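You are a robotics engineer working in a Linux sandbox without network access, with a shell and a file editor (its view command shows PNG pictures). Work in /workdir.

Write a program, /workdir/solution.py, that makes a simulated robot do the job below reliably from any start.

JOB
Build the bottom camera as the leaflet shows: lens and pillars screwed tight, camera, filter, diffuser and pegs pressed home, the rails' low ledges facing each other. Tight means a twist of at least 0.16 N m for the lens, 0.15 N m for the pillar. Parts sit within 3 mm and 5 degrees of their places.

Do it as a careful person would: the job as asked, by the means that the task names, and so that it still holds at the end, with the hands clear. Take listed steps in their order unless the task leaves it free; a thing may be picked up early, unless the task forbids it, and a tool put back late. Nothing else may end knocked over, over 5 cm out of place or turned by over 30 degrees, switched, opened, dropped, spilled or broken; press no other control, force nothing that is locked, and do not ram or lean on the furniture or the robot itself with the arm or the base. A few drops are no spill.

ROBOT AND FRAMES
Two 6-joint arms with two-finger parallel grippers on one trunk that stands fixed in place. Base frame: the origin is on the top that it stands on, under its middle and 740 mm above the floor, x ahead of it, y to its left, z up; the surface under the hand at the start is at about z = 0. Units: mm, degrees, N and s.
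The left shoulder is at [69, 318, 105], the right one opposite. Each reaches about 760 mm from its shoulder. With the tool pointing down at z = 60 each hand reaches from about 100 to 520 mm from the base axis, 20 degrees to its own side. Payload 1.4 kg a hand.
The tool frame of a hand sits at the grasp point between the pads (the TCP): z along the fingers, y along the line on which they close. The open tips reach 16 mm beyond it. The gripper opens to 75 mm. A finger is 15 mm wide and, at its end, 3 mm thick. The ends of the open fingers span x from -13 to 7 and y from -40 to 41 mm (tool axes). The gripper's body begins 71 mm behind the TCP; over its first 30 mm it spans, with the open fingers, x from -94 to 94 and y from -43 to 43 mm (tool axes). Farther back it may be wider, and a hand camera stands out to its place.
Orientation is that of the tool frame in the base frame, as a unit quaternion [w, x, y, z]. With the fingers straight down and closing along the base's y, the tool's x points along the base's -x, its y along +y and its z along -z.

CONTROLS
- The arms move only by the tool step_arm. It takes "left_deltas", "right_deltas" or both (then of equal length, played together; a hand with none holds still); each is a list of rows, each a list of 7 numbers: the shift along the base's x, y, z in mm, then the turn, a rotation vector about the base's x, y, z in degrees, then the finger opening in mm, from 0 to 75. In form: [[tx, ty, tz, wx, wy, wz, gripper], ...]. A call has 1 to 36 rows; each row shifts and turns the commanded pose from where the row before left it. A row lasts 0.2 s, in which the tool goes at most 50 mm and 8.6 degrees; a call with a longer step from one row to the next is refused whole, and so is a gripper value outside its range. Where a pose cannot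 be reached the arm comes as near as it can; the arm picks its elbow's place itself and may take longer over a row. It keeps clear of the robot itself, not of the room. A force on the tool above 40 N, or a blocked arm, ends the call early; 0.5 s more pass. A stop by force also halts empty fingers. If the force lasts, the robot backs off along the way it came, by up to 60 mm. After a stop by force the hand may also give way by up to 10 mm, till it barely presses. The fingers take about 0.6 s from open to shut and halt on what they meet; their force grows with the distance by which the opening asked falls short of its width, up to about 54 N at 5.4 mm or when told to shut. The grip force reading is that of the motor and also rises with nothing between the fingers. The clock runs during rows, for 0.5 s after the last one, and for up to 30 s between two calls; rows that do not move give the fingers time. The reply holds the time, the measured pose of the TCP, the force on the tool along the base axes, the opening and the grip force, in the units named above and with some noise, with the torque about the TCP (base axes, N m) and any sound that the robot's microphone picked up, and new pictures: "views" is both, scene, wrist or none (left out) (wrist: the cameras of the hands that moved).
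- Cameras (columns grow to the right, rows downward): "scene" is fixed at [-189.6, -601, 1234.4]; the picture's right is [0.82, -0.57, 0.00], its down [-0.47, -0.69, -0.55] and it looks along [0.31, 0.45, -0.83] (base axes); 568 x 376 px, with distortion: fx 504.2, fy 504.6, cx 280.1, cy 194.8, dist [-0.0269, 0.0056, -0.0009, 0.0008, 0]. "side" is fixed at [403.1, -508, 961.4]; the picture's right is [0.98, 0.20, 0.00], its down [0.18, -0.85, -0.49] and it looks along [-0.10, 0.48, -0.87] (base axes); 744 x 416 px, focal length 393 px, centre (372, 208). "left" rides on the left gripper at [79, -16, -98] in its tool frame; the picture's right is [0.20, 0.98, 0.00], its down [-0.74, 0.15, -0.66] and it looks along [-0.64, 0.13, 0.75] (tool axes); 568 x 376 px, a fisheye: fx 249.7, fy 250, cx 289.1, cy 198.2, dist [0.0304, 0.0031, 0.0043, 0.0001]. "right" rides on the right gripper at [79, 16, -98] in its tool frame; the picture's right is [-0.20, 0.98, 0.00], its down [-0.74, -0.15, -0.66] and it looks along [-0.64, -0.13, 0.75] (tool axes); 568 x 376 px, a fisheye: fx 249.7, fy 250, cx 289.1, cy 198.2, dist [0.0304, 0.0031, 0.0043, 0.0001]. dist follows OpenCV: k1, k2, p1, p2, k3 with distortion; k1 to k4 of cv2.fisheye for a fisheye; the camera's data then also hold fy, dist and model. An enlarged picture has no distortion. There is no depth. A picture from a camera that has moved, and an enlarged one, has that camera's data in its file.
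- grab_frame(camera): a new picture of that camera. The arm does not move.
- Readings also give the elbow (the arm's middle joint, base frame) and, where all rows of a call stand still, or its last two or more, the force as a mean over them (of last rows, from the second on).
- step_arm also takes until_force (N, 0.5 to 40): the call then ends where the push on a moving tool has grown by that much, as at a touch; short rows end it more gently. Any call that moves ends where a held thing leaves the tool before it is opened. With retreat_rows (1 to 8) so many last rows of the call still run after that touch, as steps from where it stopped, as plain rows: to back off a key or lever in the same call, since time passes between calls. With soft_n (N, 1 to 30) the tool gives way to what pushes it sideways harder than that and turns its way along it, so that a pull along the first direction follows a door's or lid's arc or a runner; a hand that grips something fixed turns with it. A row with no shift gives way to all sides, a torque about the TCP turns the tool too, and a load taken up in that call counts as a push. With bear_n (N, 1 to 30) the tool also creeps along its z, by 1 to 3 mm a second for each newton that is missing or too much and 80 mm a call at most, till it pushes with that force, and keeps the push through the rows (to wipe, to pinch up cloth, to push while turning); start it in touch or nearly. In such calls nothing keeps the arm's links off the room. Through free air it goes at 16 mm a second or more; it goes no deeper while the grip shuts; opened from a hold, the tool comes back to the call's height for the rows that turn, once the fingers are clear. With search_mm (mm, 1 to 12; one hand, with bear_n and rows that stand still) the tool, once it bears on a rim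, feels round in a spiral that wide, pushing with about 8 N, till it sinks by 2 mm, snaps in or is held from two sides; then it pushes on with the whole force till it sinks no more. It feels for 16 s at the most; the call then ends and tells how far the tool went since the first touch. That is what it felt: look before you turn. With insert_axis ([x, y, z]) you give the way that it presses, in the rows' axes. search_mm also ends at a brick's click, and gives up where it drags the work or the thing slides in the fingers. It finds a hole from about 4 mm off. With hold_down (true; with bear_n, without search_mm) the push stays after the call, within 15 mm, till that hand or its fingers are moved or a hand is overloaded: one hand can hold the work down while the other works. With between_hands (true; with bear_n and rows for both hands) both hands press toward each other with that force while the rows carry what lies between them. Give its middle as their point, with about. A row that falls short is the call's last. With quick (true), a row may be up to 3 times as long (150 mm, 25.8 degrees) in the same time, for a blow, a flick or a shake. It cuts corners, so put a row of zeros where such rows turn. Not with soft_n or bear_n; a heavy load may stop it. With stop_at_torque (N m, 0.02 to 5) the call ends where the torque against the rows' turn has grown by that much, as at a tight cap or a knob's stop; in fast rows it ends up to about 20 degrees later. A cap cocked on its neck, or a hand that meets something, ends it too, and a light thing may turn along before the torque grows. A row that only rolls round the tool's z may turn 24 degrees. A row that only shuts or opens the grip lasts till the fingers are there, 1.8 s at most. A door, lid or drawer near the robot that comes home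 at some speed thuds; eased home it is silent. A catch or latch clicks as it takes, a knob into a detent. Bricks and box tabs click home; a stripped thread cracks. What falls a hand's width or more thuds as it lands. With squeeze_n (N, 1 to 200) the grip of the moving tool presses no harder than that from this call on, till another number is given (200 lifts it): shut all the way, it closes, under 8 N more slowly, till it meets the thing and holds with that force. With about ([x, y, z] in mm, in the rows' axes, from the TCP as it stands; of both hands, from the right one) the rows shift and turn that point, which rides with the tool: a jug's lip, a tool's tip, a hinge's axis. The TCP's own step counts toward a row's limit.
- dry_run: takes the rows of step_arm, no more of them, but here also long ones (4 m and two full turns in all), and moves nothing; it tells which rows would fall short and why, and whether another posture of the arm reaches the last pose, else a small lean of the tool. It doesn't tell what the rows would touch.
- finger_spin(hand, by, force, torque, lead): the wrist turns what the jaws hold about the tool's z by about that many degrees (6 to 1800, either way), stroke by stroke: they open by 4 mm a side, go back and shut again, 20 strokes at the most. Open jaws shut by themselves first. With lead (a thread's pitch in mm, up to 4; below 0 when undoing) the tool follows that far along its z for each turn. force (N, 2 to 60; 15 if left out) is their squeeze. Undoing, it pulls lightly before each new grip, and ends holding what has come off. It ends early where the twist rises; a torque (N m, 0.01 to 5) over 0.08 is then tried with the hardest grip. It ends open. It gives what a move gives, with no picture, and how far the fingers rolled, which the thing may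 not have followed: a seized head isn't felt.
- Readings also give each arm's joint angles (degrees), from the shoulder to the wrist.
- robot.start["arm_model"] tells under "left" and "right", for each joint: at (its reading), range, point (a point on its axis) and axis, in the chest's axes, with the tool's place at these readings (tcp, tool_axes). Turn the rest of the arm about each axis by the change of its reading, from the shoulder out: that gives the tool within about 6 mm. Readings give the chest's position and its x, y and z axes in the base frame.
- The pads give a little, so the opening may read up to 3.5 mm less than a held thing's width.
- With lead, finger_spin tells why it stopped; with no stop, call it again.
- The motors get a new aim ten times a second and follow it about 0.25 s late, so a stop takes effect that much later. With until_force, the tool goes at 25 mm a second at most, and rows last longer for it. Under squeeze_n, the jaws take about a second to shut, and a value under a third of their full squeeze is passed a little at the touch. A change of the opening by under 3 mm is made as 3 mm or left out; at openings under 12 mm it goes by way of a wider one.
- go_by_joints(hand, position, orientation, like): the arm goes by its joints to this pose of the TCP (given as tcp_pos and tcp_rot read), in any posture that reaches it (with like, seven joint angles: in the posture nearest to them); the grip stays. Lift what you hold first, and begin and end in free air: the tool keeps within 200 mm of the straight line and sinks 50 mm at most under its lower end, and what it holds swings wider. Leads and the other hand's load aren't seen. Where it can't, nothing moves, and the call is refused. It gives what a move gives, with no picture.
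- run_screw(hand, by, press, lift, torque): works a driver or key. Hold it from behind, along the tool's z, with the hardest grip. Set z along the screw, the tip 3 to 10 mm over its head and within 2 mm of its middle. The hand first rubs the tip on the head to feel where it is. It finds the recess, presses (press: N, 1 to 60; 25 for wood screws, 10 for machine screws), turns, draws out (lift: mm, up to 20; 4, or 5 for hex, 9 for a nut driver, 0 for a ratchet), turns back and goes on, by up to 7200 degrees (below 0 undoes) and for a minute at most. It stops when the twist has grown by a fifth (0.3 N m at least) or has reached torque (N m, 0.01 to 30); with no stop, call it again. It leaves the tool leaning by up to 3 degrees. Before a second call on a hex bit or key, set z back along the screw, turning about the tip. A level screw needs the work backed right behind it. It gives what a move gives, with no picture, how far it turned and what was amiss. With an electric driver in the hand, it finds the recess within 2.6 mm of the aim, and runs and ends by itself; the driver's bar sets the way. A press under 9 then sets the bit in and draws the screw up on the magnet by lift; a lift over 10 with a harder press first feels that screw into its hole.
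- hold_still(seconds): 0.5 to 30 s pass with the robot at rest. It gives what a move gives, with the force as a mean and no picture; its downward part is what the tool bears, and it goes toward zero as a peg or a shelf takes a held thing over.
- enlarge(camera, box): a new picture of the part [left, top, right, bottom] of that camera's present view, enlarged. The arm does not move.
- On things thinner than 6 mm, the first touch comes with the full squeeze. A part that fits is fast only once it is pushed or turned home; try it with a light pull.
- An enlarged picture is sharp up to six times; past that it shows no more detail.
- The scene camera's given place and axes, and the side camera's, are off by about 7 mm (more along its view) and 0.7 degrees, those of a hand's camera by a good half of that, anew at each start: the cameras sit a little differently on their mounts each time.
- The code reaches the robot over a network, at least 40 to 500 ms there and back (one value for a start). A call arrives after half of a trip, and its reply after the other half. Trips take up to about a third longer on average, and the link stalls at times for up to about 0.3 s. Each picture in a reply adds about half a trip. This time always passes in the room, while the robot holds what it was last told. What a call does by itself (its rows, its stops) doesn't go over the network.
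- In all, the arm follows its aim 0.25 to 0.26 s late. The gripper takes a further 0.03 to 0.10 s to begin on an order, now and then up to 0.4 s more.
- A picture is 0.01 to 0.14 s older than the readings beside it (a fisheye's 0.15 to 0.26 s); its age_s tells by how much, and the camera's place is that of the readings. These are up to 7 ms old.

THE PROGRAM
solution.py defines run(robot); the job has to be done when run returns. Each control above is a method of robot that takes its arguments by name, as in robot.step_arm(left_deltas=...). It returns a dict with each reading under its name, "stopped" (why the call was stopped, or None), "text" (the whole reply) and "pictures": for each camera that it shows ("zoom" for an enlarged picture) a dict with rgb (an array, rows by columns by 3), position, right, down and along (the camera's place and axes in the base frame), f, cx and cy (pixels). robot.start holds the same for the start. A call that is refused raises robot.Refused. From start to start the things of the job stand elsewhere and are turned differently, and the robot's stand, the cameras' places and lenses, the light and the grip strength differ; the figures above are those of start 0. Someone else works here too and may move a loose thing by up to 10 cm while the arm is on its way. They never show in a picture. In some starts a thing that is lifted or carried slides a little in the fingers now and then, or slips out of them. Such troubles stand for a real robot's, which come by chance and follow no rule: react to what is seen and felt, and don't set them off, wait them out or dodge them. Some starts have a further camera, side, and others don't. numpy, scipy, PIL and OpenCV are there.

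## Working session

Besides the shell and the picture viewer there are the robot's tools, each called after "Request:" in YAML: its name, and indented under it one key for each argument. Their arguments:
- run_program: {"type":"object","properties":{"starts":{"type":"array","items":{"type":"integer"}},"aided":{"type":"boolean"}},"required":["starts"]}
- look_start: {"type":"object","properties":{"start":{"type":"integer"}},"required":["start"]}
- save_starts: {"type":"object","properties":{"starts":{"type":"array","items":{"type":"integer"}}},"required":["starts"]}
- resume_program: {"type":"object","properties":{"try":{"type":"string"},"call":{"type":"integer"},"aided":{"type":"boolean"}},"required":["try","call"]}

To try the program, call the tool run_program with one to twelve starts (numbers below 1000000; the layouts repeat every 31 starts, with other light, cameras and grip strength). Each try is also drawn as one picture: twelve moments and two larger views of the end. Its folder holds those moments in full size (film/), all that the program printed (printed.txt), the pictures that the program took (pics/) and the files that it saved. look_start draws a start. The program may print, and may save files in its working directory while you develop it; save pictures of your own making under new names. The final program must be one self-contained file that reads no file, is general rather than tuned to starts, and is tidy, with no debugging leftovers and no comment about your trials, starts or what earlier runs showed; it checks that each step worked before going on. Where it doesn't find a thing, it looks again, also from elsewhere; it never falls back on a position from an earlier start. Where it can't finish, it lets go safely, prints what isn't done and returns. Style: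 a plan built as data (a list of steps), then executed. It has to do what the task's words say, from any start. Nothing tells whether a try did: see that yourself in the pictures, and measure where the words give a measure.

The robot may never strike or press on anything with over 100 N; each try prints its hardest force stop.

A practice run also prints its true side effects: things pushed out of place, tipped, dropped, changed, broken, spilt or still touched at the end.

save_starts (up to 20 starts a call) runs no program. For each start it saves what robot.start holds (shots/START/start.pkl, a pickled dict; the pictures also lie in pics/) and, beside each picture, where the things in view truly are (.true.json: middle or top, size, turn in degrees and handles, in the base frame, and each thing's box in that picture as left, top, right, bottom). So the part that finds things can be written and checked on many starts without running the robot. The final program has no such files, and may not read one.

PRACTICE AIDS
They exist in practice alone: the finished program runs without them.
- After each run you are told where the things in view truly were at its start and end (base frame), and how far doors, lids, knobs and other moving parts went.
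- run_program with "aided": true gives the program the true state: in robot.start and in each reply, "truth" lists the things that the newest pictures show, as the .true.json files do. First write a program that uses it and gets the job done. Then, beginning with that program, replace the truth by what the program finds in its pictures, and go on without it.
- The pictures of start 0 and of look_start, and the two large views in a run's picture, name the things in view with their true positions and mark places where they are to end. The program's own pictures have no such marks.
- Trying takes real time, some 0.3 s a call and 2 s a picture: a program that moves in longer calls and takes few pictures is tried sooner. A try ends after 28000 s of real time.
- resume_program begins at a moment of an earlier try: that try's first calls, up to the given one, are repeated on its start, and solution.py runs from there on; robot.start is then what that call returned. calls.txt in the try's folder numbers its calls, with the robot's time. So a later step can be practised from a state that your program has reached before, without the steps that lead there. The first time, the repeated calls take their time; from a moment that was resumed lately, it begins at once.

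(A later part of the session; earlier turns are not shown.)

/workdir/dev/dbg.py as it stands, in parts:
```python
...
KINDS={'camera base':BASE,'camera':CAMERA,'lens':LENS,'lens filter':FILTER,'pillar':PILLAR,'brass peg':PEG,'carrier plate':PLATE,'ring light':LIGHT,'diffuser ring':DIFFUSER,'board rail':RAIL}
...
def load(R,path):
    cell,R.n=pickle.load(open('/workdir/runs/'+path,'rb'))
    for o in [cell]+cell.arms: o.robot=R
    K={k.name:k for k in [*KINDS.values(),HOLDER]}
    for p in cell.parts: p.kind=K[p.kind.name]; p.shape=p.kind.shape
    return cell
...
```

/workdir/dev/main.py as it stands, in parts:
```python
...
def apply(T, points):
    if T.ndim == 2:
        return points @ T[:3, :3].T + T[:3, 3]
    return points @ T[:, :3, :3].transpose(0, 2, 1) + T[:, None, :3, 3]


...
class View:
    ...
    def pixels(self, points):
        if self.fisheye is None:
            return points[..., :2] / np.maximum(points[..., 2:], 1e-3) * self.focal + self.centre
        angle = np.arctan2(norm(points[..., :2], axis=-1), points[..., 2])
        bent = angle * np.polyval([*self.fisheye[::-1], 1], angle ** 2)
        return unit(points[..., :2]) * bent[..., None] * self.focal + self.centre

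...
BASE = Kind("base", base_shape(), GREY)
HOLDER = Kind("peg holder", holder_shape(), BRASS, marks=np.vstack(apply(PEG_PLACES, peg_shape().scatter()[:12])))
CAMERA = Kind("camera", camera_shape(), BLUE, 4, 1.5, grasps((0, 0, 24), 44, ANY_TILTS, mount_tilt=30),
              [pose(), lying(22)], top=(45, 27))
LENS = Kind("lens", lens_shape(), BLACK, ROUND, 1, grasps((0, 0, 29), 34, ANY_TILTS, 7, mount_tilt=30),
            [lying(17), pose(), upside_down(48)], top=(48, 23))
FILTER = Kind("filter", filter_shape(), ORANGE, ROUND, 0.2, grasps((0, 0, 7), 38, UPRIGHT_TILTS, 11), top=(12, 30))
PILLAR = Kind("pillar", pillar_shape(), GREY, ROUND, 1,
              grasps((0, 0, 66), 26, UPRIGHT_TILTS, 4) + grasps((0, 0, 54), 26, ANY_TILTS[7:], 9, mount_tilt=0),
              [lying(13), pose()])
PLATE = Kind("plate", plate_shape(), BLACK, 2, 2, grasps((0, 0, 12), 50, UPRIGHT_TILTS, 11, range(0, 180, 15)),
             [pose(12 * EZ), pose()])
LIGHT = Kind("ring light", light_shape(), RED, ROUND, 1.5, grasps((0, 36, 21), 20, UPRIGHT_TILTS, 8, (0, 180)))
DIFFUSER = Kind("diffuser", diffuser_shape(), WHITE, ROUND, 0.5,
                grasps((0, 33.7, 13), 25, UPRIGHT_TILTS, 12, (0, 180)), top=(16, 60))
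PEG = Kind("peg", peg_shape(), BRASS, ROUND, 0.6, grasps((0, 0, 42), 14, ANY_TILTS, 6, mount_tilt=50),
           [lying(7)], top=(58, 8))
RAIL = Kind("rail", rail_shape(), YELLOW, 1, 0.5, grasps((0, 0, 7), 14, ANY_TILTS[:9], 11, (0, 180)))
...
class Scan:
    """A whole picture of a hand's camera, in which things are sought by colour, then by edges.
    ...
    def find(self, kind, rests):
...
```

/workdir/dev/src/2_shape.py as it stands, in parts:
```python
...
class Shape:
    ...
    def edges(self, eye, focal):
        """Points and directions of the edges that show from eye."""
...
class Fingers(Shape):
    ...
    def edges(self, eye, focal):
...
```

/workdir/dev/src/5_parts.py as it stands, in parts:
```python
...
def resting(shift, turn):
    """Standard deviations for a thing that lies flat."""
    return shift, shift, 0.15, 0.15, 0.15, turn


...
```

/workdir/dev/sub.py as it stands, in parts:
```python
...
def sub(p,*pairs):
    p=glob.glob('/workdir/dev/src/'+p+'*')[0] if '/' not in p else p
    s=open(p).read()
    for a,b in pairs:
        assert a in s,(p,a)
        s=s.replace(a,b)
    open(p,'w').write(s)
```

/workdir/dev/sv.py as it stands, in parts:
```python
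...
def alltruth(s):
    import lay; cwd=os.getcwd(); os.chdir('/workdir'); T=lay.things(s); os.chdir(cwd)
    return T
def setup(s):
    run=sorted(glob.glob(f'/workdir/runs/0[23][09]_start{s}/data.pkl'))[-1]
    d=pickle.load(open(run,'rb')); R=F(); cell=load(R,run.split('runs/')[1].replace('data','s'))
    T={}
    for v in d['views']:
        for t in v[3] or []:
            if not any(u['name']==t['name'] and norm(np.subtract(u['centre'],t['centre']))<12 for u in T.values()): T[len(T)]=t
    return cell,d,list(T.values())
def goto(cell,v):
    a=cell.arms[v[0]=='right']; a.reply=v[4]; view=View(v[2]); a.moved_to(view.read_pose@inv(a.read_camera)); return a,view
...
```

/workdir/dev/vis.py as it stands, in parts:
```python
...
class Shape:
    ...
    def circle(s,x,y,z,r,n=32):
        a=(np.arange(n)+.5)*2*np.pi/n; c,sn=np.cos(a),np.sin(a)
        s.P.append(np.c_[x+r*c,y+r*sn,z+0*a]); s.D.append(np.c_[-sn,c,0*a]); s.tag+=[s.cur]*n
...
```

```bash
cd /workdir; cat dev/src/8_hand* dev/src/90_mount*; cat dev/dbg.py dev/build.py dev/sub.py dev/L.sh
```

```text
# ---------------------------------------------------------------- handling

PARKED = {"left": np.array([60, 110, -100, 30, 0, 0.0]), "right": np.array([-60, 110, -100, 30, 0, 0.0])}


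def park(cell, arms):
    for arm in arms:
        if np.abs(arm.angles - PARKED[arm.side]).max() > 5:
            cell.travel(arm, PARKED[arm.side])


def make_room(cell, arm):
    park(cell, [other for other in cell.arms if other is not arm])


def easiest_turn(cell, arm, part, grasp, T):
    """Of the turns that leave a part at T looking the same, the best one for a given grasp."""
    costs = hold_costs(cell, arm, part, T, cell.obstacles(arm, [part]))[part.kind.grasps.index(grasp)]
    if not np.isfinite(costs.min()):
        raise Trouble(f"the {part.kind.name} can't be held there")
    rolls = arm.solve(T @ part.kind.turns @ grasp.tool)[:, 5]
    return part.kind.turns[np.argmin(costs + np.nan_to_num(np.abs(rolls - arm.angles[5])) / 200)]


def see(cell, arm, part, *others):
    """Looks at a part, which has to show, and at others, which may be hidden."""
    if arm.held and arm.reading("grip_width") < arm.grasp.width - 6:
        raise Trouble(f"the {arm.held.kind.name} has slipped out of the hand")
    if not part.parent and lean(part.pose) > 45:
        part.loosen(resting(0.8, 0.8))
    if part in cell.look(arm, [part, *others]) and part in cell.look(arm, [part, *others]):
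        raise Trouble(f"the {part.kind.name} is not where it was")


def home_in(cell, arm, target, point, watched, tolerance, rise=8, tries=8):
    """Looks and comes down until a point of the tool is at the pose that target() gives."""
    for attempt in range(tries + 1):
        see(cell, arm, *watched)
        miss = difference(arm.pose @ pose(point), target() @ pose(point))
        cell.robot.p('      miss', miss, 'sag', arm.sag)
        if attempt == tries or norm(miss * (1, 1, 0.5, 0.3, 0.3, 0.2)) < tolerance * (1 + 0.06 * attempt):
            return
        arm.come_down(target(), point, rise, 0.5 if attempt else 0.8)


def approach(cell, arm, part, grasp, turn):
    """Brings the open hand round a part."""
    arm.grasp, tool = grasp, turn @ grasp.tool
    make_room(cell, arm)
    arm.set_grip(grasp.width + PLAY)
    cell.travel(arm, arm.solve(clear_of(part.pose @ tool)))
    see(cell, arm, part)
    arm.glide(clear_of(part.pose @ tool, 0.5), 8)
    home_in(cell, arm, lambda: raised(part.pose @ tool, 0.5), 8 * EZ, [part], 1.5, rise=6, tries=4)


def shut(arm, part, grasp, squeeze=Arm.FULL_SQUEEZE):
    if not -5 < arm.set_grip(0, squeeze) - grasp.width < 3:
        raise Trouble(f"the {part.kind.name} is not between the fingers")


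def pick(cell, arm, part, grasp):
    turn = easiest_turn(cell, arm, part, grasp, part.pose)
    approach(cell, arm, part, grasp, turn)
    shut(arm, part, grasp)
    offset = twist(inv(arm.pose) @ part.pose @ turn @ grasp.tool) * (1, 0, 1, 0, 1, 0)
    part.reset(motion(offset) @ inv(grasp.tool), (1, 0.5, 1, 0.7, 1, 1), arm)
    arm.held = part
    arm.glide(raised(arm.pose, LIFT))
    see(cell, arm, part)


def draw_back(arm):
    """Opens the hand and takes it off what it held, as far as it reaches."""
    arm.set_grip(arm.grasp.width + PLAY)
    arm.sag[:] = 0
    way = arm.solve(np.array([clear_of(arm.pose, share) for share in np.linspace(0, 1, 6)]))
    arm.follow([arm.angles, *way[arm.linkage.slack(way) > -1]], 12)


def set_down(cell, arm, T):
    """Rests the held part on the table."""
    part = arm.held
    T = T @ easiest_turn(cell, arm, part, arm.grasp, T)

    def target(height):
        return raised(T, height) @ inv(part.value)

    cell.travel(arm, arm.solve(target(LIFT)))
    home_in(cell, arm, lambda: target(6), part.value[:3, 3], [part], 2, tries=3)
    arm.glide(target(-1), 4, push=part.kind.weight + 2)
    T[:2, 3] = part.pose[:2, 3]
    arm.held = None
    part.reset(T, resting(1.5, 2))
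    draw_back(arm)
    see(cell, arm, part)


def fetch(cell, part, goal):
    """Gets a part into a hand that can mount it at goal, and returns that arm."""
    legs = route(cell, part, goal)
    cell.robot.p('ROUTE', part.kind.name, [(a.side, part.kind.grasps.index(g), twist(T).round()) for a, g, T in legs], round(route.cost, 1))
    for arm, grasp, T in legs:
        if arm.held is not part:
            pick(cell, arm, part, grasp)
        if T is goal:
            return arm
        set_down(cell, arm, T)


# ---------------------------------------------------------------- mounting

@dataclass(eq=False)
class Step:
    """One part's place in the assembly, and how it is fixed there."""
    kind: Kind
    on: Kind            # what carries it
    place: np.ndarray   # its final pose on that
    free: float         # from this height above its place on, it touches nothing
    seat: float = 0     # at this height it rests before it is fixed
    fix: object = None
    thread: float = 0   # degrees from the start of its thread to the end
    squeezes: tuple = ()    # grips to run it down, and to tighten it: one that slips past tight


MODE = ['search']
STROKE_STEP = 7.5
STROKE_TURNS = turned(EZ, -np.arange(0, 720, STROKE_STEP))
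TIGHT = 0.32        # twist read at the wrist, the wrist's own friction included


def lower_in(cell, arm, step, support):
    """Lowers the held part into its seat; where it doesn't sink, feels round for it."""
    part = arm.held
    place = step.place @ easiest_turn(cell, arm, part, arm.grasp, support.pose @ step.place)
    point, watched = part.value[:3, 3], [part, support]

    def target(height, aside=(0, 0)):
        return raised(pose((*aside, 0)) @ support.pose @ place, height) @ inv(part.value)

    def seated():
        part.loosen((0.7, 0.2, 0.7, 0.5, 1, 0.5))
        see(cell, arm, *watched)
        T = inv(support.pose @ place) @ part.pose
        cell.robot.rel(part, support.pose @ place, 'down')
        return T[2, 3] < step.seat + 2.5 and lean(T) < 4 and norm(T[:2, 3]) < 5

    cell.travel(arm, arm.solve(target(step.free + 18)))
    for attempt in range(4):
        off = MODE[1] if len(MODE) > 1 and not attempt else (0, 0)
        home_in(cell, arm, lambda: target(step.free + 6, off), point, watched, 0.7)
        cell.robot.rel(part, support.pose @ place, 'hover')
        arm.glide(target(step.seat, off), 3, rest=0)
        arm.glide(target(step.seat, off), 3, push=part.kind.weight + 3)
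        done = seated()
        if not done and MODE[0] == 'search':
            arm.send([arm.aim] * 2, bear_n=5, search_mm=5, insert_axis=[0, 0, -1])
            cell.robot.rel(part, support.pose @ place, 'searched')
            arm.renew_aim()
            done = seated()
        elif not done:
            for radius in (1.5, 3, 4.5):
                ring = radius * turned(EZ, np.arange(0, 361, 30))[:, :2, 0]
                arm.follow(arm.solve(np.array([target(step.seat + 2, off + aside) for aside in ring])), 3, push=3)
                cell.robot.rel(part, support.pose @ place, 'ring')
                if (inv(support.pose @ place) @ part.pose)[2, 3] < step.seat + 3:
                    break
            arm.glide(target(step.seat), 3, push=part.kind.weight + 3)
            done = seated()
        if done:
            arm.held = None
            part.reset(place @ pose(step.seat * EZ), (0.4, 0.4, 0.5, 0.4, 0.4, 0.5), support)
            return
        arm.glide(raised(arm.pose, 6), 4)
    raise Trouble(f"the {part.kind.name} doesn't go into its seat")


def ease_open(arm):
    """Lets go of a fixed part without ever pulling at it; a light pull undoes a press fit."""
    arm.follow([arm.angles], 8, rest=0, push=3)
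    arm.set_grip(arm.grasp.width + PLAY)


def bear_down(arm):
    """Pushes ever harder until a snap is heard, and tells whether it was."""
    arm.heard.clear()
    posture = arm.angles.copy()
    for force in (10, 16, 22, 27, 31, 34):
        arm.follow([posture], 5, push=force)
        arm.robot.p('   PUSH', force, arm.reading('force'), arm.pose[:3, 3], arm.heard)
        if "snap" in arm.heard:
            break
    return arm.heard[-1:] == ["snap"]


def press_top(cell, arm, part):
    """Presses on a part with the fingertips; the open hand is round the part before and after."""
    height, opening = part.kind.top
    around = inv(part.pose) @ arm.pose
    tips = around.copy()
    tips[:3, 3] = height * EZ - tips[:3, :3] @ (1, 0, 14)
    arm.glide(raised(part.pose @ pose((0, 0, tips[2, 3] - around[2, 3])) @ around, 10), 8)
    arm.set_grip(opening)
    home_in(cell, arm, lambda: raised(part.pose @ tips, 7), 14 * EZ, [part], 1.2, rise=6, tries=4)
    arm.glide(part.pose @ tips, 3)
    snapped = bear_down(arm)
    arm.glide(raised(arm.pose, 8), 6)
    arm.set_grip(arm.grasp.width + PLAY)
    return snapped


def press(cell, arm, part, step):
    snapped = bear_down(arm)
    ease_open(arm)
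    if not (snapped and arm.heard[-1] == "snap" or press_top(cell, arm, part)):
        raise Trouble(f"the {part.kind.name} doesn't snap home")
    part.nudge(np.r_[-step.seat * EZ, 0, 0, 0])


def arcs(cell, arm, part, grasp):
    """The unbroken runs of clockwise turns through which a hand can keep a grasp on a part."""
    angles = arm.solve(part.pose @ STROKE_TURNS @ grasp.tool)
    good = arm.linkage.slack(angles) > 5
    if good.any():
        gaps = arm.gaps(angles[good], cell.obstacles(arm, [part], alone=True), grasp.width + PLAY)
        good[good] = np.minimum(*gaps) > 3
    return [list(run) for free, run in itertools.groupby(range(len(good)), good.__getitem__) if free]


def sweep(arm, part, start, end, **options):
    """Takes the hand round a part's axis, from one of the STROKE_TURNS to another."""
    turns = STROKE_TURNS[np.linspace(start, end, abs(end - start) + 1).round().astype(int)]
    arm.follow(arm.solve(part.pose @ turns @ arm.grasp.tool), 45, **options)


def screw(cell, arm, part, step):
    """Turns a part home, stroke by stroke, with a grip that slips once it is tight."""
    ease_open(arm)
    choices = [(hand, grasp, arc) for hand in cell.arms for grasp in part.kind.grasps if grasp.mounts
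               for arc in arcs(cell, hand, part, grasp)]
    if not choices:
        raise Trouble(f"the {part.kind.name} can't be turned")
    hand, grasp, arc = max(choices, key=lambda choice: len(choice[2]) - 5 * choice[1].cost
                           + 4 * (choice[0] is arm) + 3 * (choice[1] is arm.grasp))
    first, middle, (light, firm), to_go = arc[0], arc[len(arc) // 2], step.squeezes, step.thread
    if hand is arm and grasp is arm.grasp:
        at = arc[norm(arm.solve(part.pose @ STROKE_TURNS[arc] @ grasp.tool) - arm.angles, axis=1).argmin()]
    else:
        draw_back(arm)
        hand.heard, arm, at = arm.heard, hand, middle
        approach(cell, arm, part, grasp, STROKE_TURNS[at])
    while to_go > -700:
        if to_go <= 0 and arm.heard[-1:] == ["pop"]:
            sweep(arm, part, at, middle)
            at = middle
            if not press_top(cell, arm, part):
                raise Trouble(f"what carries the {part.kind.name} has come loose")
            arm.glide(part.pose @ STROKE_TURNS[at] @ grasp.tool, 6)
        start = first if to_go > 0 else max(first, middle - 4)
        sweep(arm, part, at, start, rest=1)
        home_in(cell, arm, lambda: part.pose @ STROKE_TURNS[start] @ grasp.tool, 8 * EZ,
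                [part, part.parent], 1.5, rise=5, tries=3)
        cell.robot.p('   ', to_go, cell.robot.tr(part), cell.robot.tr(part.parent))
        at = min(arc[-1], start + max(int(to_go / STROKE_STEP) + 2, 8))
        shut(arm, part, grasp, light if to_go > 0 else firm)
        sweep(arm, part, start, at, rest=3, push=4 if to_go > 0 else 8, gently=True)
        felt = arm.reading("wrist_torque")[2]
        arm.robot.p('   STROKE', at - start, felt, arm.reading('force'), arm.heard[-2:])
        ease_open(arm)
        if to_go <= 0 and felt > TIGHT and arm.heard[-1:] != ["pop"]:
            return arm
        to_go -= (at - start) * STROKE_STEP
        part.value[2, 3] = step.place[2, 3] + step.seat * max(0, to_go / step.thread)
        part.loosen((0, 0, 0.5, 0, 0, 0))
    raise Trouble(f"the {part.kind.name} doesn't get tight")


def mount(cell, step, part, support):
    arm = fetch(cell, part, support.pose @ step.place)
    lower_in(cell, arm, step, support)
    if step.fix:
        arm = step.fix(cell, arm, part, step) or arm
    draw_back(arm)
    part.loosen((1, 1, 1.5, 1, 1, 1))
    see(cell, arm, part, support)
    cell.robot.rel(part, support.pose @ step.place, 'END')


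import sys,os,time,pickle; sys.path.insert(0,'/workdir/dev'); sys.path.insert(0,'/workdir')
os.environ['OMP_NUM_THREADS']=os.environ['OPENBLAS_NUM_THREADS']='1'
import main
from main import *
cv2.setNumThreads(1)
np.set_printoptions(precision=2,suppress=True,linewidth=200)
KINDS={'camera base':BASE,'camera':CAMERA,'lens':LENS,'lens filter':FILTER,'pillar':PILLAR,'brass peg':PEG,'carrier plate':PLATE,'ring light':LIGHT,'diffuser ring':DIFFUSER,'board rail':RAIL}
def truepose(t):
    R=turned(EZ,t['yaw'])@turned(EY,90 if t['tilt']>45 else 0); return pose(np.array(t['centre'])-R[:3,2]*t['size'][2]/2)@R
class Log:
    def __init__(s,robot):
        s.robot=robot; s.start=robot.start; s.Refused=robot.Refused; s.last=robot.start; s.n=0; s.truth=robot.start.get('truth'); s.f=open('log.txt','w'); s.g=open('texts.txt','w'); s.pic=0
    def p(s,*a): print('[%d %.0f]'%(s.n,s.last['t']),*a,file=s.f,flush=True)
    def tr(s,p): return terr(None,s,p).split(' est')[0]
    def rel(s,p,goal,tag=''): s.p('   REL',tag,twist(inv(goal)@p.pose),s.tr(p))
    def __getattr__(s,n):
        def f(**k):
            r=getattr(s.robot,n)(**k); s.n+=1
            if 'left_tcp_pos' in r: s.last=r
            if r.get('truth'): s.truth=r['truth']
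            x=[l for l in r['text'].split('\n') if not l.startswith(('left','right','chest','t:','truth','picture')) and l.strip()]
            if n in('enlarge','grab_frame'): x=[]
            print(s.n,n,{a:((len(b),np.sum(b,0)[:6].round(1).tolist()) if 'deltas' in a else b) for a,b in k.items() if a!='box'},x,*[(h[0],r[h+'_joint angles'],r[h+'_force'],r[h+'_wrist_torque'],r[h+'_grip_width']) for h in ('left','right') if h+'_force' in r and (h+'_deltas' in k or k.get('hand')==h)],file=s.g,flush=True)
            if x: s.p('   TEXT',n,' | '.join(x)[:400])
            return r
        return f
def overlay(cell,arm,view,parts):
    im=np.ascontiguousarray((255*(view.rgb[:,:,::-1]/255)**.75).astype(np.uint8))
    for part in parts:
        T=inv(arm.camera_place.pose)@part.pose; P,_=part.shape.edges(inv(T)[:3,3],view.focal[0]); X=apply(T,P); X=X[view.shows(X)]
        if len(X) and not isinstance(part.shape,Fingers): X=X[~cell.hidden(arm,X,part)]
        for u in view.pixels(X): cv2.circle(im,tuple((u*16).astype(int)),18,(0,0,255) if part.parent is not arm else (255,0,255),-1,cv2.LINE_AA,4)
    return im
def hook(R):
    os.makedirs('ov',exist_ok=True)
    obs,fit0=Cell.observe,View.fit
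    def fit(s,*a,**k): R.fit=fit0(s,*a,**k); return R.fit
    def observe(s,arm,view,part,*a,**k):
        before=inv(arm.camera_place.pose)@part.pose; t0=time.process_time()
        r=obs(s,arm,view,part,*a,**k); f=R.fit
        if f: R.p('     obs',part.kind.name,'OK ' if r else 'BAD','q%.2f v%.1f s%.0f'%(f.quality,f.share,f.surprise),difference(arm.camera_place.pose@f.pose,arm.camera_place.pose@before),'%.2fs'%(time.process_time()-t0))
        view.__dict__.setdefault('seen',[]).append(part)
        cv2.imwrite('ov/%04d.jpg'%R.n,overlay(s,arm,view,view.seen),[1,85])
        return r
    Cell.observe=observe; View.fit=fit
def terr(cell,R,part):
    T=[t for t in R.truth or [] if KINDS.get(t['name']) is part.kind]
    if not T: return 'no truth'
    c=apply(part.pose,EZ*T[0]['size'][2]/2); t=min(T,key=lambda t:norm(c-t['centre']))
    I=lambda v:np.array(v,int).tolist()
    return f"{part.kind.name} {I(t['centre'])} yaw {I(t['yaw'])} tilt {t['tilt']} z {I(t['foot_top_z'])} est {c.round(1)} lean {lean(part.pose):.1f}"
def save(cell,R,name):
    for o in [cell]+cell.arms: o.robot=None
    pickle.dump((cell,R.n),open(f'{name}.pkl','wb'))
    for o in [cell]+cell.arms: o.robot=R
    R.p('CHECKPOINT',name)
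def load(R,path):
    cell,R.n=pickle.load(open('/workdir/runs/'+path,'rb'))
    for o in [cell]+cell.arms: o.robot=R
    K={k.name:k for k in [*KINDS.values(),HOLDER]}
    for p in cell.parts: p.kind=K[p.kind.name]; p.shape=p.kind.shape
    return cell
def part(cell,kind,k=0): return [p for p in cell.parts if p.kind.name==kind][k]
def resync(cell,R,p):
    T=[t for t in R.truth if KINDS.get(t['name']) is p.kind]
    t=min(T,key=lambda t:norm(p.middle-t['centre'])); p.reset(truepose(t),resting(1,1))
def rel(cell,R,p,goal):
    R.p('   REL',p.kind.name,twist(inv(goal)@p.pose),'|',terr(cell,R,p).split(' est')[0])
def st(R,a,tag=''):
    R.p('   ST',tag,'pos',a.pose[:3,3],'aim-read',difference(a.aim,a.read_pose()),'F',a.reading('force'),'T',a.reading('wrist_torque'),'w',a.reading('grip_width'),a.reading('grasp_force'))
def bring(cell,R,p,goal):
    t=time.process_time(); legs=route(cell,p,goal()); R.p('ROUTE',[(a.side,n,twist(T).round()) for a,n,T in legs],round(route.cost,1),round(time.process_time()-t,1))
    for a,n,T in legs[:-1]:
        pick(cell,a,p,n); R.p(terr(cell,R,p), twist(p.value@p.kind.grasps[n].tool))
        set_down(cell,a,n,T); R.p(terr(cell,R,p))
    a,n,_=legs[-1]
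    pick(cell,a,p,n); R.p(terr(cell,R,p), twist(p.value@p.kind.grasps[n].tool))
    turn=easiest_turn(cell,a,p,n,goal()); return a,n,turn,lambda h: raised(goal()@turn,h)@inv(p.value)
import glob,sys
src=''.join(open(f).read() for f in sorted(glob.glob('/workdir/dev/src/[0-9]*.py')))
open('/workdir/dev/main.py','w').write(src.rstrip()+'\n')
import glob
def sub(p,*pairs):
    p=glob.glob('/workdir/dev/src/'+p+'*')[0] if '/' not in p else p
    s=open(p).read()
    for a,b in pairs:
        assert a in s,(p,a)
        s=s.replace(a,b)
    open(p,'w').write(s)
#!/bin/bash
# usage: L.sh [run dir glob] ; prints the log without successful observations
d=$(ls -d /workdir/runs/${1:-*} | tail -1)
grep -vE "obs [a-z ]* OK" $d/log.txt | cut -c1-${2:-200}; cat $d/printed.txt | tail -12
```

```bash
cd /workdir; cat dev/exp28.py; cat dev/sv.py dev/sv2.py; cat lay.py; tail -80 solution.py; ls runs
```

```text
import sys; sys.path.insert(0,'/workdir/dev')
from dbg import *
def run(robot):
    R=Log(robot); hook(R); cell=load(R,'014_start0/c3.pkl')
    for a in cell.arms: a.lead=np.zeros(6); a.heard=[]; a.grasp=None
    base,cam=part(cell,'base'),part(cell,'camera')
    cam.reset(pose((0,0,14)),[.3]*6,base)
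    cell.add(PEG,pose((468,350.5,6)),resting(1,1))
    PLAN=[*[Step(PILLAR,BASE,pose((72*a,54*b,14)),12,5) for a,b in CORNERS],
      Step(PLATE,BASE,pose((0,0,99)),13),
      Step(LIGHT,PLATE,pose((0,0,6)),10),
      Step(DIFFUSER,LIGHT,pose((0,0,20)),8,1.2,press),
      *[Step(PEG,PLATE,pose((64*a,28*b,-2)),8,1.2,press) for a,b in CORNERS],
      *[Step(RAIL,PLATE,turned(EZ,y)@pose((0,28,56)),9) for y in (0,180)]]
    done=[]
    for i,step in enumerate(PLAN):
        sup=part(cell,step.on.name)
        p=min([p for p in cell.parts if p.kind is step.kind and p not in done],key=lambda p:norm(p.middle-sup.middle)); done.append(p)
        main.MODE[:]=[('search',np.array([2.5,2.])),('ring',np.array([2.5,2.])),('search',np.array([-3,0.])),('ring',np.array([0,-3.]))][i] if i<4 else ['search']
        R.p('STEP',step.kind.name,main.MODE)
        for attempt in range(3):
          try: mount(cell,step,p,sup); break
          except Trouble as e:
            R.p('TROUBLE',e)
            for a in cell.arms:
                if np.abs(a.angles-PARKED[a.side]).max()>5:
                    if a.held and a.reading('grip_width')>5: a.glide(raised(a.pose,20)); continue
                    a.held=None; a.follow([a.angles],5); draw_back(a); a.picture()
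            if p.parent is sup: break
            if not any(a.held for a in cell.arms):
                R.grab_frame(camera='scene'); R.p(R.tr(p)); resync(cell,R,p)
                if lean(p.pose)>45: 
                  old=p.pose.copy(); a=cell.arms[0]; cell.travel(a,cell.vantage(a,p.middle,200)); best=None; v=a.picture(p.outline())
                  for y in (0,90,180,270):
                    T=pose(p.middle)@turned(EZ,y)@pose(-p.middle)@old
                    f=v.fit(p.shape,inv(a.camera_place.pose)@T,np.diag([3,3,3,3,3,3.])**2,cell.covered(a,p))
                    if f and (best is None or f.quality>best[0]): best=(f.quality,T)
                  p.reset(best[1],resting(2,3))
        else: return
        save(cell,R,'d%d'%i)
import sys; sys.path.insert(0,'/workdir/dev')
from dbg import *
import glob,json
class F:
    def p(s,*a): pass
def alltruth(s):
    import lay; cwd=os.getcwd(); os.chdir('/workdir'); T=lay.things(s); os.chdir(cwd)
    return T
def setup(s):
    run=sorted(glob.glob(f'/workdir/runs/0[23][09]_start{s}/data.pkl'))[-1]
    d=pickle.load(open(run,'rb')); R=F(); cell=load(R,run.split('runs/')[1].replace('data','s'))
    T={}
    for v in d['views']:
        for t in v[3] or []:
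            if not any(u['name']==t['name'] and norm(np.subtract(u['centre'],t['centre']))<12 for u in T.values()): T[len(T)]=t
    return cell,d,list(T.values())
def goto(cell,v):
    a=cell.arms[v[0]=='right']; a.reply=v[4]; view=View(v[2]); a.moved_to(view.read_pose@inv(a.read_camera)); return a,view
def calibrated(s):
    cell,d,T=setup(s)
    for t in T: cell.add(KINDS[t['name']],truepose(t),resting(1,1))
    for p in cell.parts:
        if lean(p.pose)>45: p.loosen(resting(1,1))
    order=[2,3,4,9,10,8,1,0,7,6,5,11]
    for rep in range(2):
      for i in order:
        a,view=goto(cell,d['views'][i])
        for p in sorted(cell.parts,key=lambda p:-p.shape.bounds()[1])[:99 if rep else 6]:
            if view.shows(apply(inv(a.camera_place.pose),p.middle),30): cell.observe(a,view,p,least_quality=.55)
    return cell,d,T
if __name__=='__main__':
    for s in range(8):
        cell,d,T=calibrated(s); print(s,len(T),[ (twist(a.placing()).round(1),a.offsets.value.round(1)) for a in cell.arms])
        ims=[]
        for v in d['views']:
            a,view=goto(cell,v); ims.append(overlay(cell,a,view,cell.parts))
        cv2.imwrite(f'/workdir/pics/sv{s}.png',np.vstack([np.hstack(ims[i:i+3]) for i in range(0,12,3)]))
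        # orthophoto
        xs,ys=np.meshgrid(np.arange(850,-150,-2.5),np.arange(950,-1000,-2.5),indexing='ij'); G=np.stack([xs,ys,0*xs],-1).reshape(-1,3); best=np.full(len(G),1e9); O=np.zeros((len(G),3),np.uint8)
        for v in d['views']:
            a,view=goto(cell,v); X=apply(inv(a.camera_place.pose),G); ok=view.shows(X)&(X[:,2]/norm(X,axis=1)>.5); Fm=inv(a.camera_place.value); ok[ok]=~Fingers(75).hides(inv(Fm)[:3,3],apply(inv(Fm),X[ok]),5)
            dist=norm(X,axis=1); ok&=dist<best; best[ok]=dist[ok]; uv=view.pixels(X[ok]).round().astype(int); O[ok]=view.rgb[uv[:,1],uv[:,0],::-1]
        O=O.reshape(*xs.shape,3).copy()
        for x in range(0,801,200): cv2.line(O,(0,int((850-x)/2.5)),(999,int((850-x)/2.5)),(0,0,255),1)
        for y in range(-800,801,400): cv2.line(O,(int((950-y)/2.5),0),(int((950-y)/2.5),999),(0,0,255),1)
        cv2.imwrite(f'/workdir/pics/or{s}.png',O)
        for o in [cell]+cell.arms: o.robot=None
        pickle.dump(cell,open(f'/tmp/cal{s}.pkl','wb'))
from sv import *
import time
def fake(a,v): a.picture=lambda points=None: goto(cell,v)[1]
for s in map(int,sys.argv[1:]):
    _,d,T=setup(s); cell=pickle.load(open(f'/tmp/cal{s}.pkl','rb')); K={k.name:k for k in KINDS.values()}
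    for p in cell.parts: p.kind=K[p.kind.name]; p.shape=p.kind.shape
    true=cell.parts; cell.parts=[]; t0=time.process_time(); ims=[]; S=[]; B=Bench()
    for i,v in enumerate(d['views']):
        if v[1]==-65: continue
        a=cell.arms[v[0]=='right']; fake(a,v); sc=Scan(cell,a); B.note(sc); im=sc.view.rgb[:,:,::-1].copy(); im[sc.mask(BARE)>0.5,1]=200
        for kind in (BASE,PLATE,HOLDER,LIGHT,DIFFUSER,RAIL,CAMERA,FILTER,LENS,PILLAR):
            for g in sc.find(kind,kind.rests[:1]):
                S.append(g); C=inv(a.camera_place.pose)@g.pose
                for u in sc.view.pixels(apply(C,kind.shape.edges(inv(C)[:3,3],250)[0])): cv2.circle(im,tuple(u.astype(int)),0,(0,0,255),-1)
        ims.append(im)
    print(s,'cpu',round(time.process_time()-t0)); ims+=[0*im]*2; print(twist(B.leaflet()@turned(EY,-28.5))); cv2.imwrite(f'/workdir/pics/b{s}.png',B.bare[::-1,::-1]*np.uint8(255))
    for kind in (BASE,PLATE,HOLDER,LIGHT,DIFFUSER,RAIL,CAMERA,FILTER,LENS,PILLAR):
        G=sorted([g for g in S if g.kind is kind],key=lambda g:-g.merit); out=[]
        while G:
            g=G[0]; c=[h for h in G if norm(h.middle-g.middle)<20]; G=[h for h in G if h not in c]
            e=min([norm((g.middle-t['centre'])[:2]) for t in T if KINDS[t['name']] is kind],default=-1)
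            out.append('%s%.2fx%d'%('+' if 0<=e<12 else '-' if e>0 else str(g.middle[:2].astype(int)),g.merit,len(c)))
        print('  ',kind.name[:6],*out[:7],end=';')
    print()
    cv2.imwrite('/workdir/pics/m.png',np.vstack([np.hstack(ims[i:i+3]) for i in range(0,12,3)]))
import json,glob,numpy as np,cv2,pickle
def things(s):
    out={}
    for f in glob.glob(f'shots/{s}/pics/*.true.json'):
        for t in json.load(open(f))['things']:
            out[(t['name'],tuple(t['centre']))]=t
    return list(out.values())
if __name__=='__main__':
    tiles=[]
    col={'camera base':(180,180,180),'carrier plate':(0,0,0),'ring light':(0,0,255),'board rail':(0,200,220),'camera':(255,0,0),'lens':(60,60,60),'lens filter':(0,120,255),'pillar':(150,100,150),'diffuser ring':(200,200,100),'brass peg':(0,150,150)}
    for s in range(16):
        im=np.full((330,560,3),255,np.uint8); k=0.4
        P=lambda x,y:(int(300-y*k),int(290-x*k))
        for sy in (300,-300):
            cv2.circle(im,P(60,sy),int(520*k),(220,255,220),1); cv2.circle(im,P(60,sy),15,(0,200,0),2)
        T=things(s)
        for t in T:
            x,y,z=t['centre'];a=np.radians(t['yaw']);L,W,H=t['size']
            if t['tilt']>45: L=H
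            u=np.array([np.cos(a),np.sin(a)]);v=np.array([-u[1],u[0]])
            pts=np.array([P(*(np.array([x,y])+i*L/2*u+j*W/2*v)) for i,j in((1,1),(1,-1),(-1,-1),(-1,1))])
            cv2.polylines(im,[pts],True,col.get(t['name'],(255,0,255)),2)
            cv2.line(im,P(x,y),P(*(np.array([x,y])+L/2*u)),(255,0,255),1)
        cv2.putText(im,f'{s} n={len(T)}',(5,20),0,0.6,(0,0,0),1)
        cv2.rectangle(im,(0,0),(559,329),(0,0,0),1)
        tiles.append(im)
        print(s,[(t['name'],t['centre'],t['yaw'],t['size']) for t in T if t['name'] in('camera base','carrier plate')], set((t['name'],tuple(t['size']),t['tilt']) for t in T)-set((t['name'],tuple(t['size']),t['tilt']) for t in things(0)))
    cv2.imwrite('pics/lay.png',np.vstack([np.hstack(tiles[r*4:r*4+4]) for r in range(4)]))
import sys; sys.path.insert(0,'/workdir/dev')
from dbg import *
def run(robot):
    R=Log(robot); hook(R); cell=Cell(R); out={'start':robot.start,'views':[],'dry':[]}
    for a in cell.arms:
        a.renew_aim(); cell.calibrate_hand(a); a.set_grip(75)
        up=np.array([a.angles[0],105,-82,0,0,0.]); a.follow([up]); 
    M={'left':np.ones(6),'right':np.array([-1,1,1,1,-1,-1.])}
    for a in cell.arms: a.follow([np.array([105,105,-82,0,-42,-90])*M[a.side]])
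    out['scene']=[R.grab_frame(camera='scene')['pictures']['scene']]
    for u in (0,142,284):
        for v in (0,188): out['scene'].append(R.enlarge(camera='scene',box=[u,v,u+284,v+188])['pictures']['zoom'])
    out['truth']=R.truth
    for a in cell.arms:
        for h in (105,70,35,0,-35,-65):
            a.follow([np.array([h,105,-82,0,-42,-90])*M[a.side]],rest=3)
            r=R.grab_frame(camera=a.side); out['views'].append((a.side,h,r['pictures'][a.side],r.get('truth'),{k:v for k,v in a.reply.items() if k.startswith(a.side)}))
        a.follow([PARKED[a.side]])
    rng=np.random.default_rng(int(abs(robot.start['left_tcp_pos'][0])*10)); a=cell.arms[0]
    Q=rng.uniform((-120,40,-160,-10,-70,-115),(140,150,-60,130,70,115),(200000,6)); T=a.linkage.tool(Q)
    k=(T[:,2,3]>5)&(T[:,2,3]<200)&(T[:,2,2]<0.1)&(np.abs(T[:,2,1])<.15)&((norm(T[:,:2,3]-(60,300),axis=1)<230)|(norm(T[:,:2,3],axis=1)<200))&(T[:,0,3]>20)
    for q,t in list(zip(Q[k],T[k]))[:90]:
        try: out['dry'].append((q,R.dry_run(left_deltas=[[*map(float,difference(t,a.aim)),75]])['text']))
        except R.Refused as e: out['dry'].append((q,'REF '+str(e)))
    pickle.dump(out,open('data.pkl','wb')); save(cell,R,'s')
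002_start0
003_start2
003_start6
003_start9
004_start0
005_start0
005_start7
006_start0
007_start0
008_start0
009_start0
010_start0
011_start0
012_start0
013_start0
014_start0
015_start0
016_start0
017_start0
018_start0
019_start0
020_start0
021_start0
022_start0
023_start0
024_start0
025_start0
026_start0
027_start0
028_start0
029_start0
029_start1
029_start2
029_start3
029_start4
029_start5
029_start6
029_start7
```

View /workdir/start0/pics/000_scene.png

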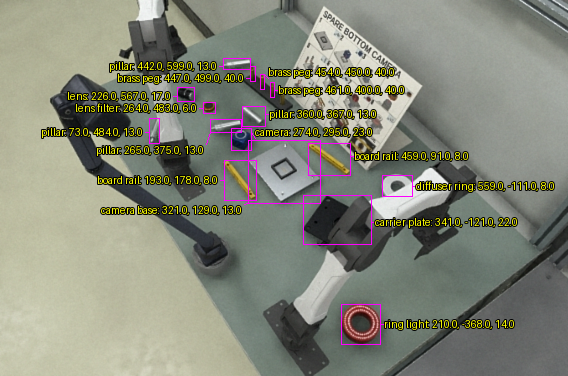

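```bash
cd /workdir; cat runs/011_start0/solution.py | head -60; python dev/build.py; cd dev; ls /tmp/cal*; time python sv2.py 1
```

```text
import sys; sys.path.insert(0,'/workdir/dev')
from dbg import *
def ring(c,r): return c+r*np.array([[1,0,0],[-1,0,0],[0,1,0],[0,-1,0],[0,0,1.]])
def run(robot):
    R=Log(robot); hook(R); cell=Cell(R)
    import lay; os.chdir('/workdir'); TT=lay.things(0); os.chdir(CWD)
    for t in TT: cell.add(KINDS[t['name']],truepose(t),resting(1,1))
    cell.room.append((pose((520,160,0),(0,0,-8)),Shape().solid((0,-230,0),(200,230,320))))
    cell.room.append((pose((457,425,0),(0,0,8)),Shape().solid((-22,-105,0),(22,105,14))))
    base=[p for p in cell.parts if p.kind is BASE][0]
    for a in cell.arms:
        a.renew_aim(); cell.calibrate_hand(a); a.set_grip(75)
    L,Rr=cell.arms
    park={L:np.array([60,110,-100,30,0,0.]),Rr:np.array([-60,110,-100,30,0,0.])}
    for a in cell.arms: cell.travel(a,park[a])
    for a in cell.arms:
        for k in range(5):
            q=cell.vantage(a,base.middle,260 if k<2 else 200,anew=True)
            if q is None: continue
            cell.travel(a,q); R.p('look',a.side,q); cell.look(a,[base])
            if k>1 and a is L:
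                for s in CORNERS[k-2:k]: a.picture(ring(apply(base.pose,np.array([72*s[0],54*s[1],20.])),10))
        near=sorted(cell.parts,key=lambda p:norm(p.middle-a.linkage.foot))[:9:2 if a is L else 3]
        for p in near:
            q=cell.vantage(a,p.middle,220)
            if q is None: continue
            cell.travel(a,q); R.p('look',a.side,p.kind.name,q); cell.look(a,[p],ring(p.middle,110))
        R.p(a.side,'mount',twist(a.placing()),'offs',a.offsets.value,'cam',difference(a.camera_place.value,a.read_camera),'local',twist(a.local.value))
        if a is L:
            q=np.array([-14,110,-105,72,0,0.]); cell.travel(a,q); a.picture()
            for u in (190,290,390):
              for v in (60,150): R.enlarge(camera='left',box=[u-60,v-55,u+60,v+55])
        cell.travel(a,park[a])
    for p in cell.parts: R.p(terr(cell,R,p))
    save(cell,R,'c1')
CWD=os.getcwd()
/tmp/cal.pkl
/tmp/cal0.pkl
/tmp/cal1.pkl
/tmp/cal2.pkl
/tmp/cal3.pkl
/tmp/cal4.pkl
/tmp/cal5.pkl
/tmp/cal6.pkl
/tmp/cal7.pkl
/tmp/calp.pkl
1 cpu 15
[531.95 208.4    0.    -0.     0.    -0.69]
   base -0.29x1;   plate +0.60x2 -0.23x1;   peg ho [429 451]0.71x2 [423 406]0.45x2 [390  56]0.27x1 [398  31]0.27x1 [555  55]0.16x1;   ring l +0.60x4;   diffus +0.69x4;   rail +0.60x4 -0.50x5 -0.28x1 -0.22x1 -0.21x1;   camera +0.29x3 -0.17x1;   filter +0.39x2;   lens +0.39x1 -0.32x2 -0.25x1 -0.23x3 -0.22x2 -0.21x1 -0.17x1;   pillar +0.54x5 +0.45x3 +0.43x3 -0.34x1 -0.27x2 -0.26x4 -0.23x1;
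real	0m15.619s
user	0m15.222s
sys	0m0.392s
```

```bash
cd /workdir/dev; cat > sv3.py <<'E'
from sv import *
import time,importlib
import lay
def fake(a,v): a.picture=lambda points=None: goto(cell,v)[1]
ALL=(BASE,PLATE,HOLDER,LIGHT,DIFFUSER,RAIL,CAMERA,FILTER,LENS,PILLAR)
N={PILLAR:4,RAIL:2}
for s in map(int,sys.argv[1:]):
    _,d,T0=setup(s); T=alltruth(s); T+=[t for t in T0 if not any(u['name']==t['name'] and norm(np.subtract(u['centre'],t['centre']))<12 for u in T)]
    cell=pickle.load(open(f'/tmp/cal{s}.pkl','rb')); K={k.name:k for k in KINDS.values()}
    cell.parts=[]; t0=time.process_time(); S=[]; ims=[]
    for i,v in enumerate(d['views']):
        if v[1]==-65: continue
        a=cell.arms[v[0]=='right']; fake(a,v); sc=Scan(cell,a); im=sc.view.rgb[:,:,::-1].copy()
        for kind in ALL:
            for g in sc.find(kind,kind.rests[:1]):
                S.append(g); C=inv(a.camera_place.pose)@g.pose
                for u in sc.view.pixels(apply(C,kind.shape.edges(inv(C)[:3,3],250)[0])): cv2.circle(im,tuple(u.astype(int)),0,(0,0,255),-1)
        ims.append(im)
    print(s,len(T),'cpu',round(time.process_time()-t0),end=' ');ims+=[0*im]*2
    for kind in ALL:
        G=sorted([g for g in S if g.kind is kind],key=lambda g:-g.merit); out=[]
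        while G:
            g=G[0]; c=[h for h in G if norm(h.middle-g.middle)<20]; G=[h for h in G if h not in c]
            e=min([norm((g.middle-t['centre'])[:2]) for t in T if KINDS[t['name']] is (PEG if kind is HOLDER else kind)],default=-1)
            out.append('%s%.2fx%d'%('+' if 0<=e<(32 if kind is HOLDER else 12) else '-' if e>0 else '?',g.merit,len(c)))
        print(kind.name[:4],*out[:N.get(kind,1)+(2 if kind in (PILLAR,LENS) else 1)],end='; ')
    print()
    cv2.imwrite(f'/workdir/pics/m{s}.png',np.vstack([np.hstack(ims[i:i+3]) for i in range(0,12,3)]))
E
cat > e1.py <<'E'
from sub import sub
sub('5_parts',("resting(2.5, 3)\n","resting(5, 7)\n"))
sub('75_find',("(28, 28, 0)","(32, 32, 0)"))
E
python e1.py; python build.py; (python sv3.py 0 1 2 3 > /tmp/a.txt &  python sv3.py 4 5 6 7 > /tmp/b.txt; wait); cat /tmp/a.txt /tmp/b.txt
```

```text
0 16 cpu 37 base +0.57x5 -0.31x1; plat +0.55x5; peg  +0.64x1 -0.48x3; ring +0.50x3; diff +0.67x4; rail +0.64x3 +0.55x5 -0.50x1; came +0.67x5 -0.19x1; filt +0.41x2 -0.15x1; lens +0.56x2 -0.29x1 -0.25x4; pill +0.62x2 +0.62x4 -0.53x1 +0.44x3 -0.38x1 -0.35x3; 
1 16 cpu 41 base +0.86x4 -0.26x1; plat +0.58x5; peg  +0.83x4 -0.27x1; ring +0.60x5; diff +0.73x4; rail +0.63x4 +0.61x6 -0.37x2; came +0.62x5 -0.18x1; filt +0.43x2; lens +0.58x2 -0.29x2 -0.27x1; pill +0.61x5 +0.55x3 +0.48x3 -0.42x1 -0.34x1 -0.32x3; 
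2 16 cpu 42 base +0.82x3 -0.37x2; plat +0.57x2; peg  +0.88x1 +0.42x2; ring +0.60x6; diff +0.62x5; rail +0.60x6 +0.49x3 -0.33x1; came +0.71x2 -0.20x1; filt +0.46x3; lens +0.56x2 -0.28x1 -0.27x4; pill -0.49x2 -0.47x1 +0.47x6 +0.46x2 -0.43x1 -0.41x1; 
3 16 cpu 38 base +0.70x6 -0.18x1; plat +0.57x4; peg  +0.78x3 +0.43x1; ring +0.58x2; diff +0.73x5; rail +0.58x5 +0.58x5 -0.27x1; came +0.77x9; filt +0.45x2 -0.16x1; lens +0.34x2 -0.30x4 -0.28x2; pill +0.60x2 -0.56x1 +0.55x3 +0.48x4 -0.46x2 -0.44x1; 
4 17 cpu 39 base +0.79x4; plat +0.66x4; peg  +0.87x6 +0.36x1; ring; diff +0.68x2; rail +0.63x6 +0.62x4 -0.26x1; came +0.69x8 -0.14x1; filt +0.46x6 -0.24x1; lens +0.56x4 -0.30x3 -0.24x2; pill +0.64x6 +0.59x4 -0.56x6 +0.50x5 -0.42x1 -0.33x1; 
5 16 cpu 39 base +0.58x7 -0.17x1; plat +0.62x5; peg  +0.93x5 +0.44x1; ring; diff +0.71x2 -0.14x1; rail +0.64x4 +0.55x4 -0.43x1; came +0.67x7 -0.21x1; filt +0.56x6 -0.16x1; lens +0.59x5 -0.31x1 -0.29x4; pill +0.63x5 +0.54x6 +0.49x5 +0.46x2 -0.41x2 -0.40x1; 
6 16 cpu 38 base +0.78x5; plat +0.45x1 -0.25x1; peg  +0.86x6 +0.61x1; ring +0.63x2; diff +0.67x2; rail +0.62x5 +0.48x5 -0.24x1; came +0.71x8; filt +0.55x6 -0.16x1; lens +0.65x4 -0.36x1 -0.29x1; pill +0.67x6 +0.55x5 +0.53x5 +0.48x3 -0.42x1 -0.40x2; 
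7 16 cpu 40 base +0.55x2 -0.21x1; plat +0.62x6; peg  +0.77x4 -0.33x2; ring +0.57x5; diff +0.72x6; rail +0.60x4 +0.48x4 -0.37x1; came +0.82x8; filt +0.47x3 -0.14x1; lens +0.59x5 -0.30x3 -0.26x3; pill -0.60x3 +0.60x5 +0.54x4 -0.51x1 -0.44x2 -0.44x1; 
```

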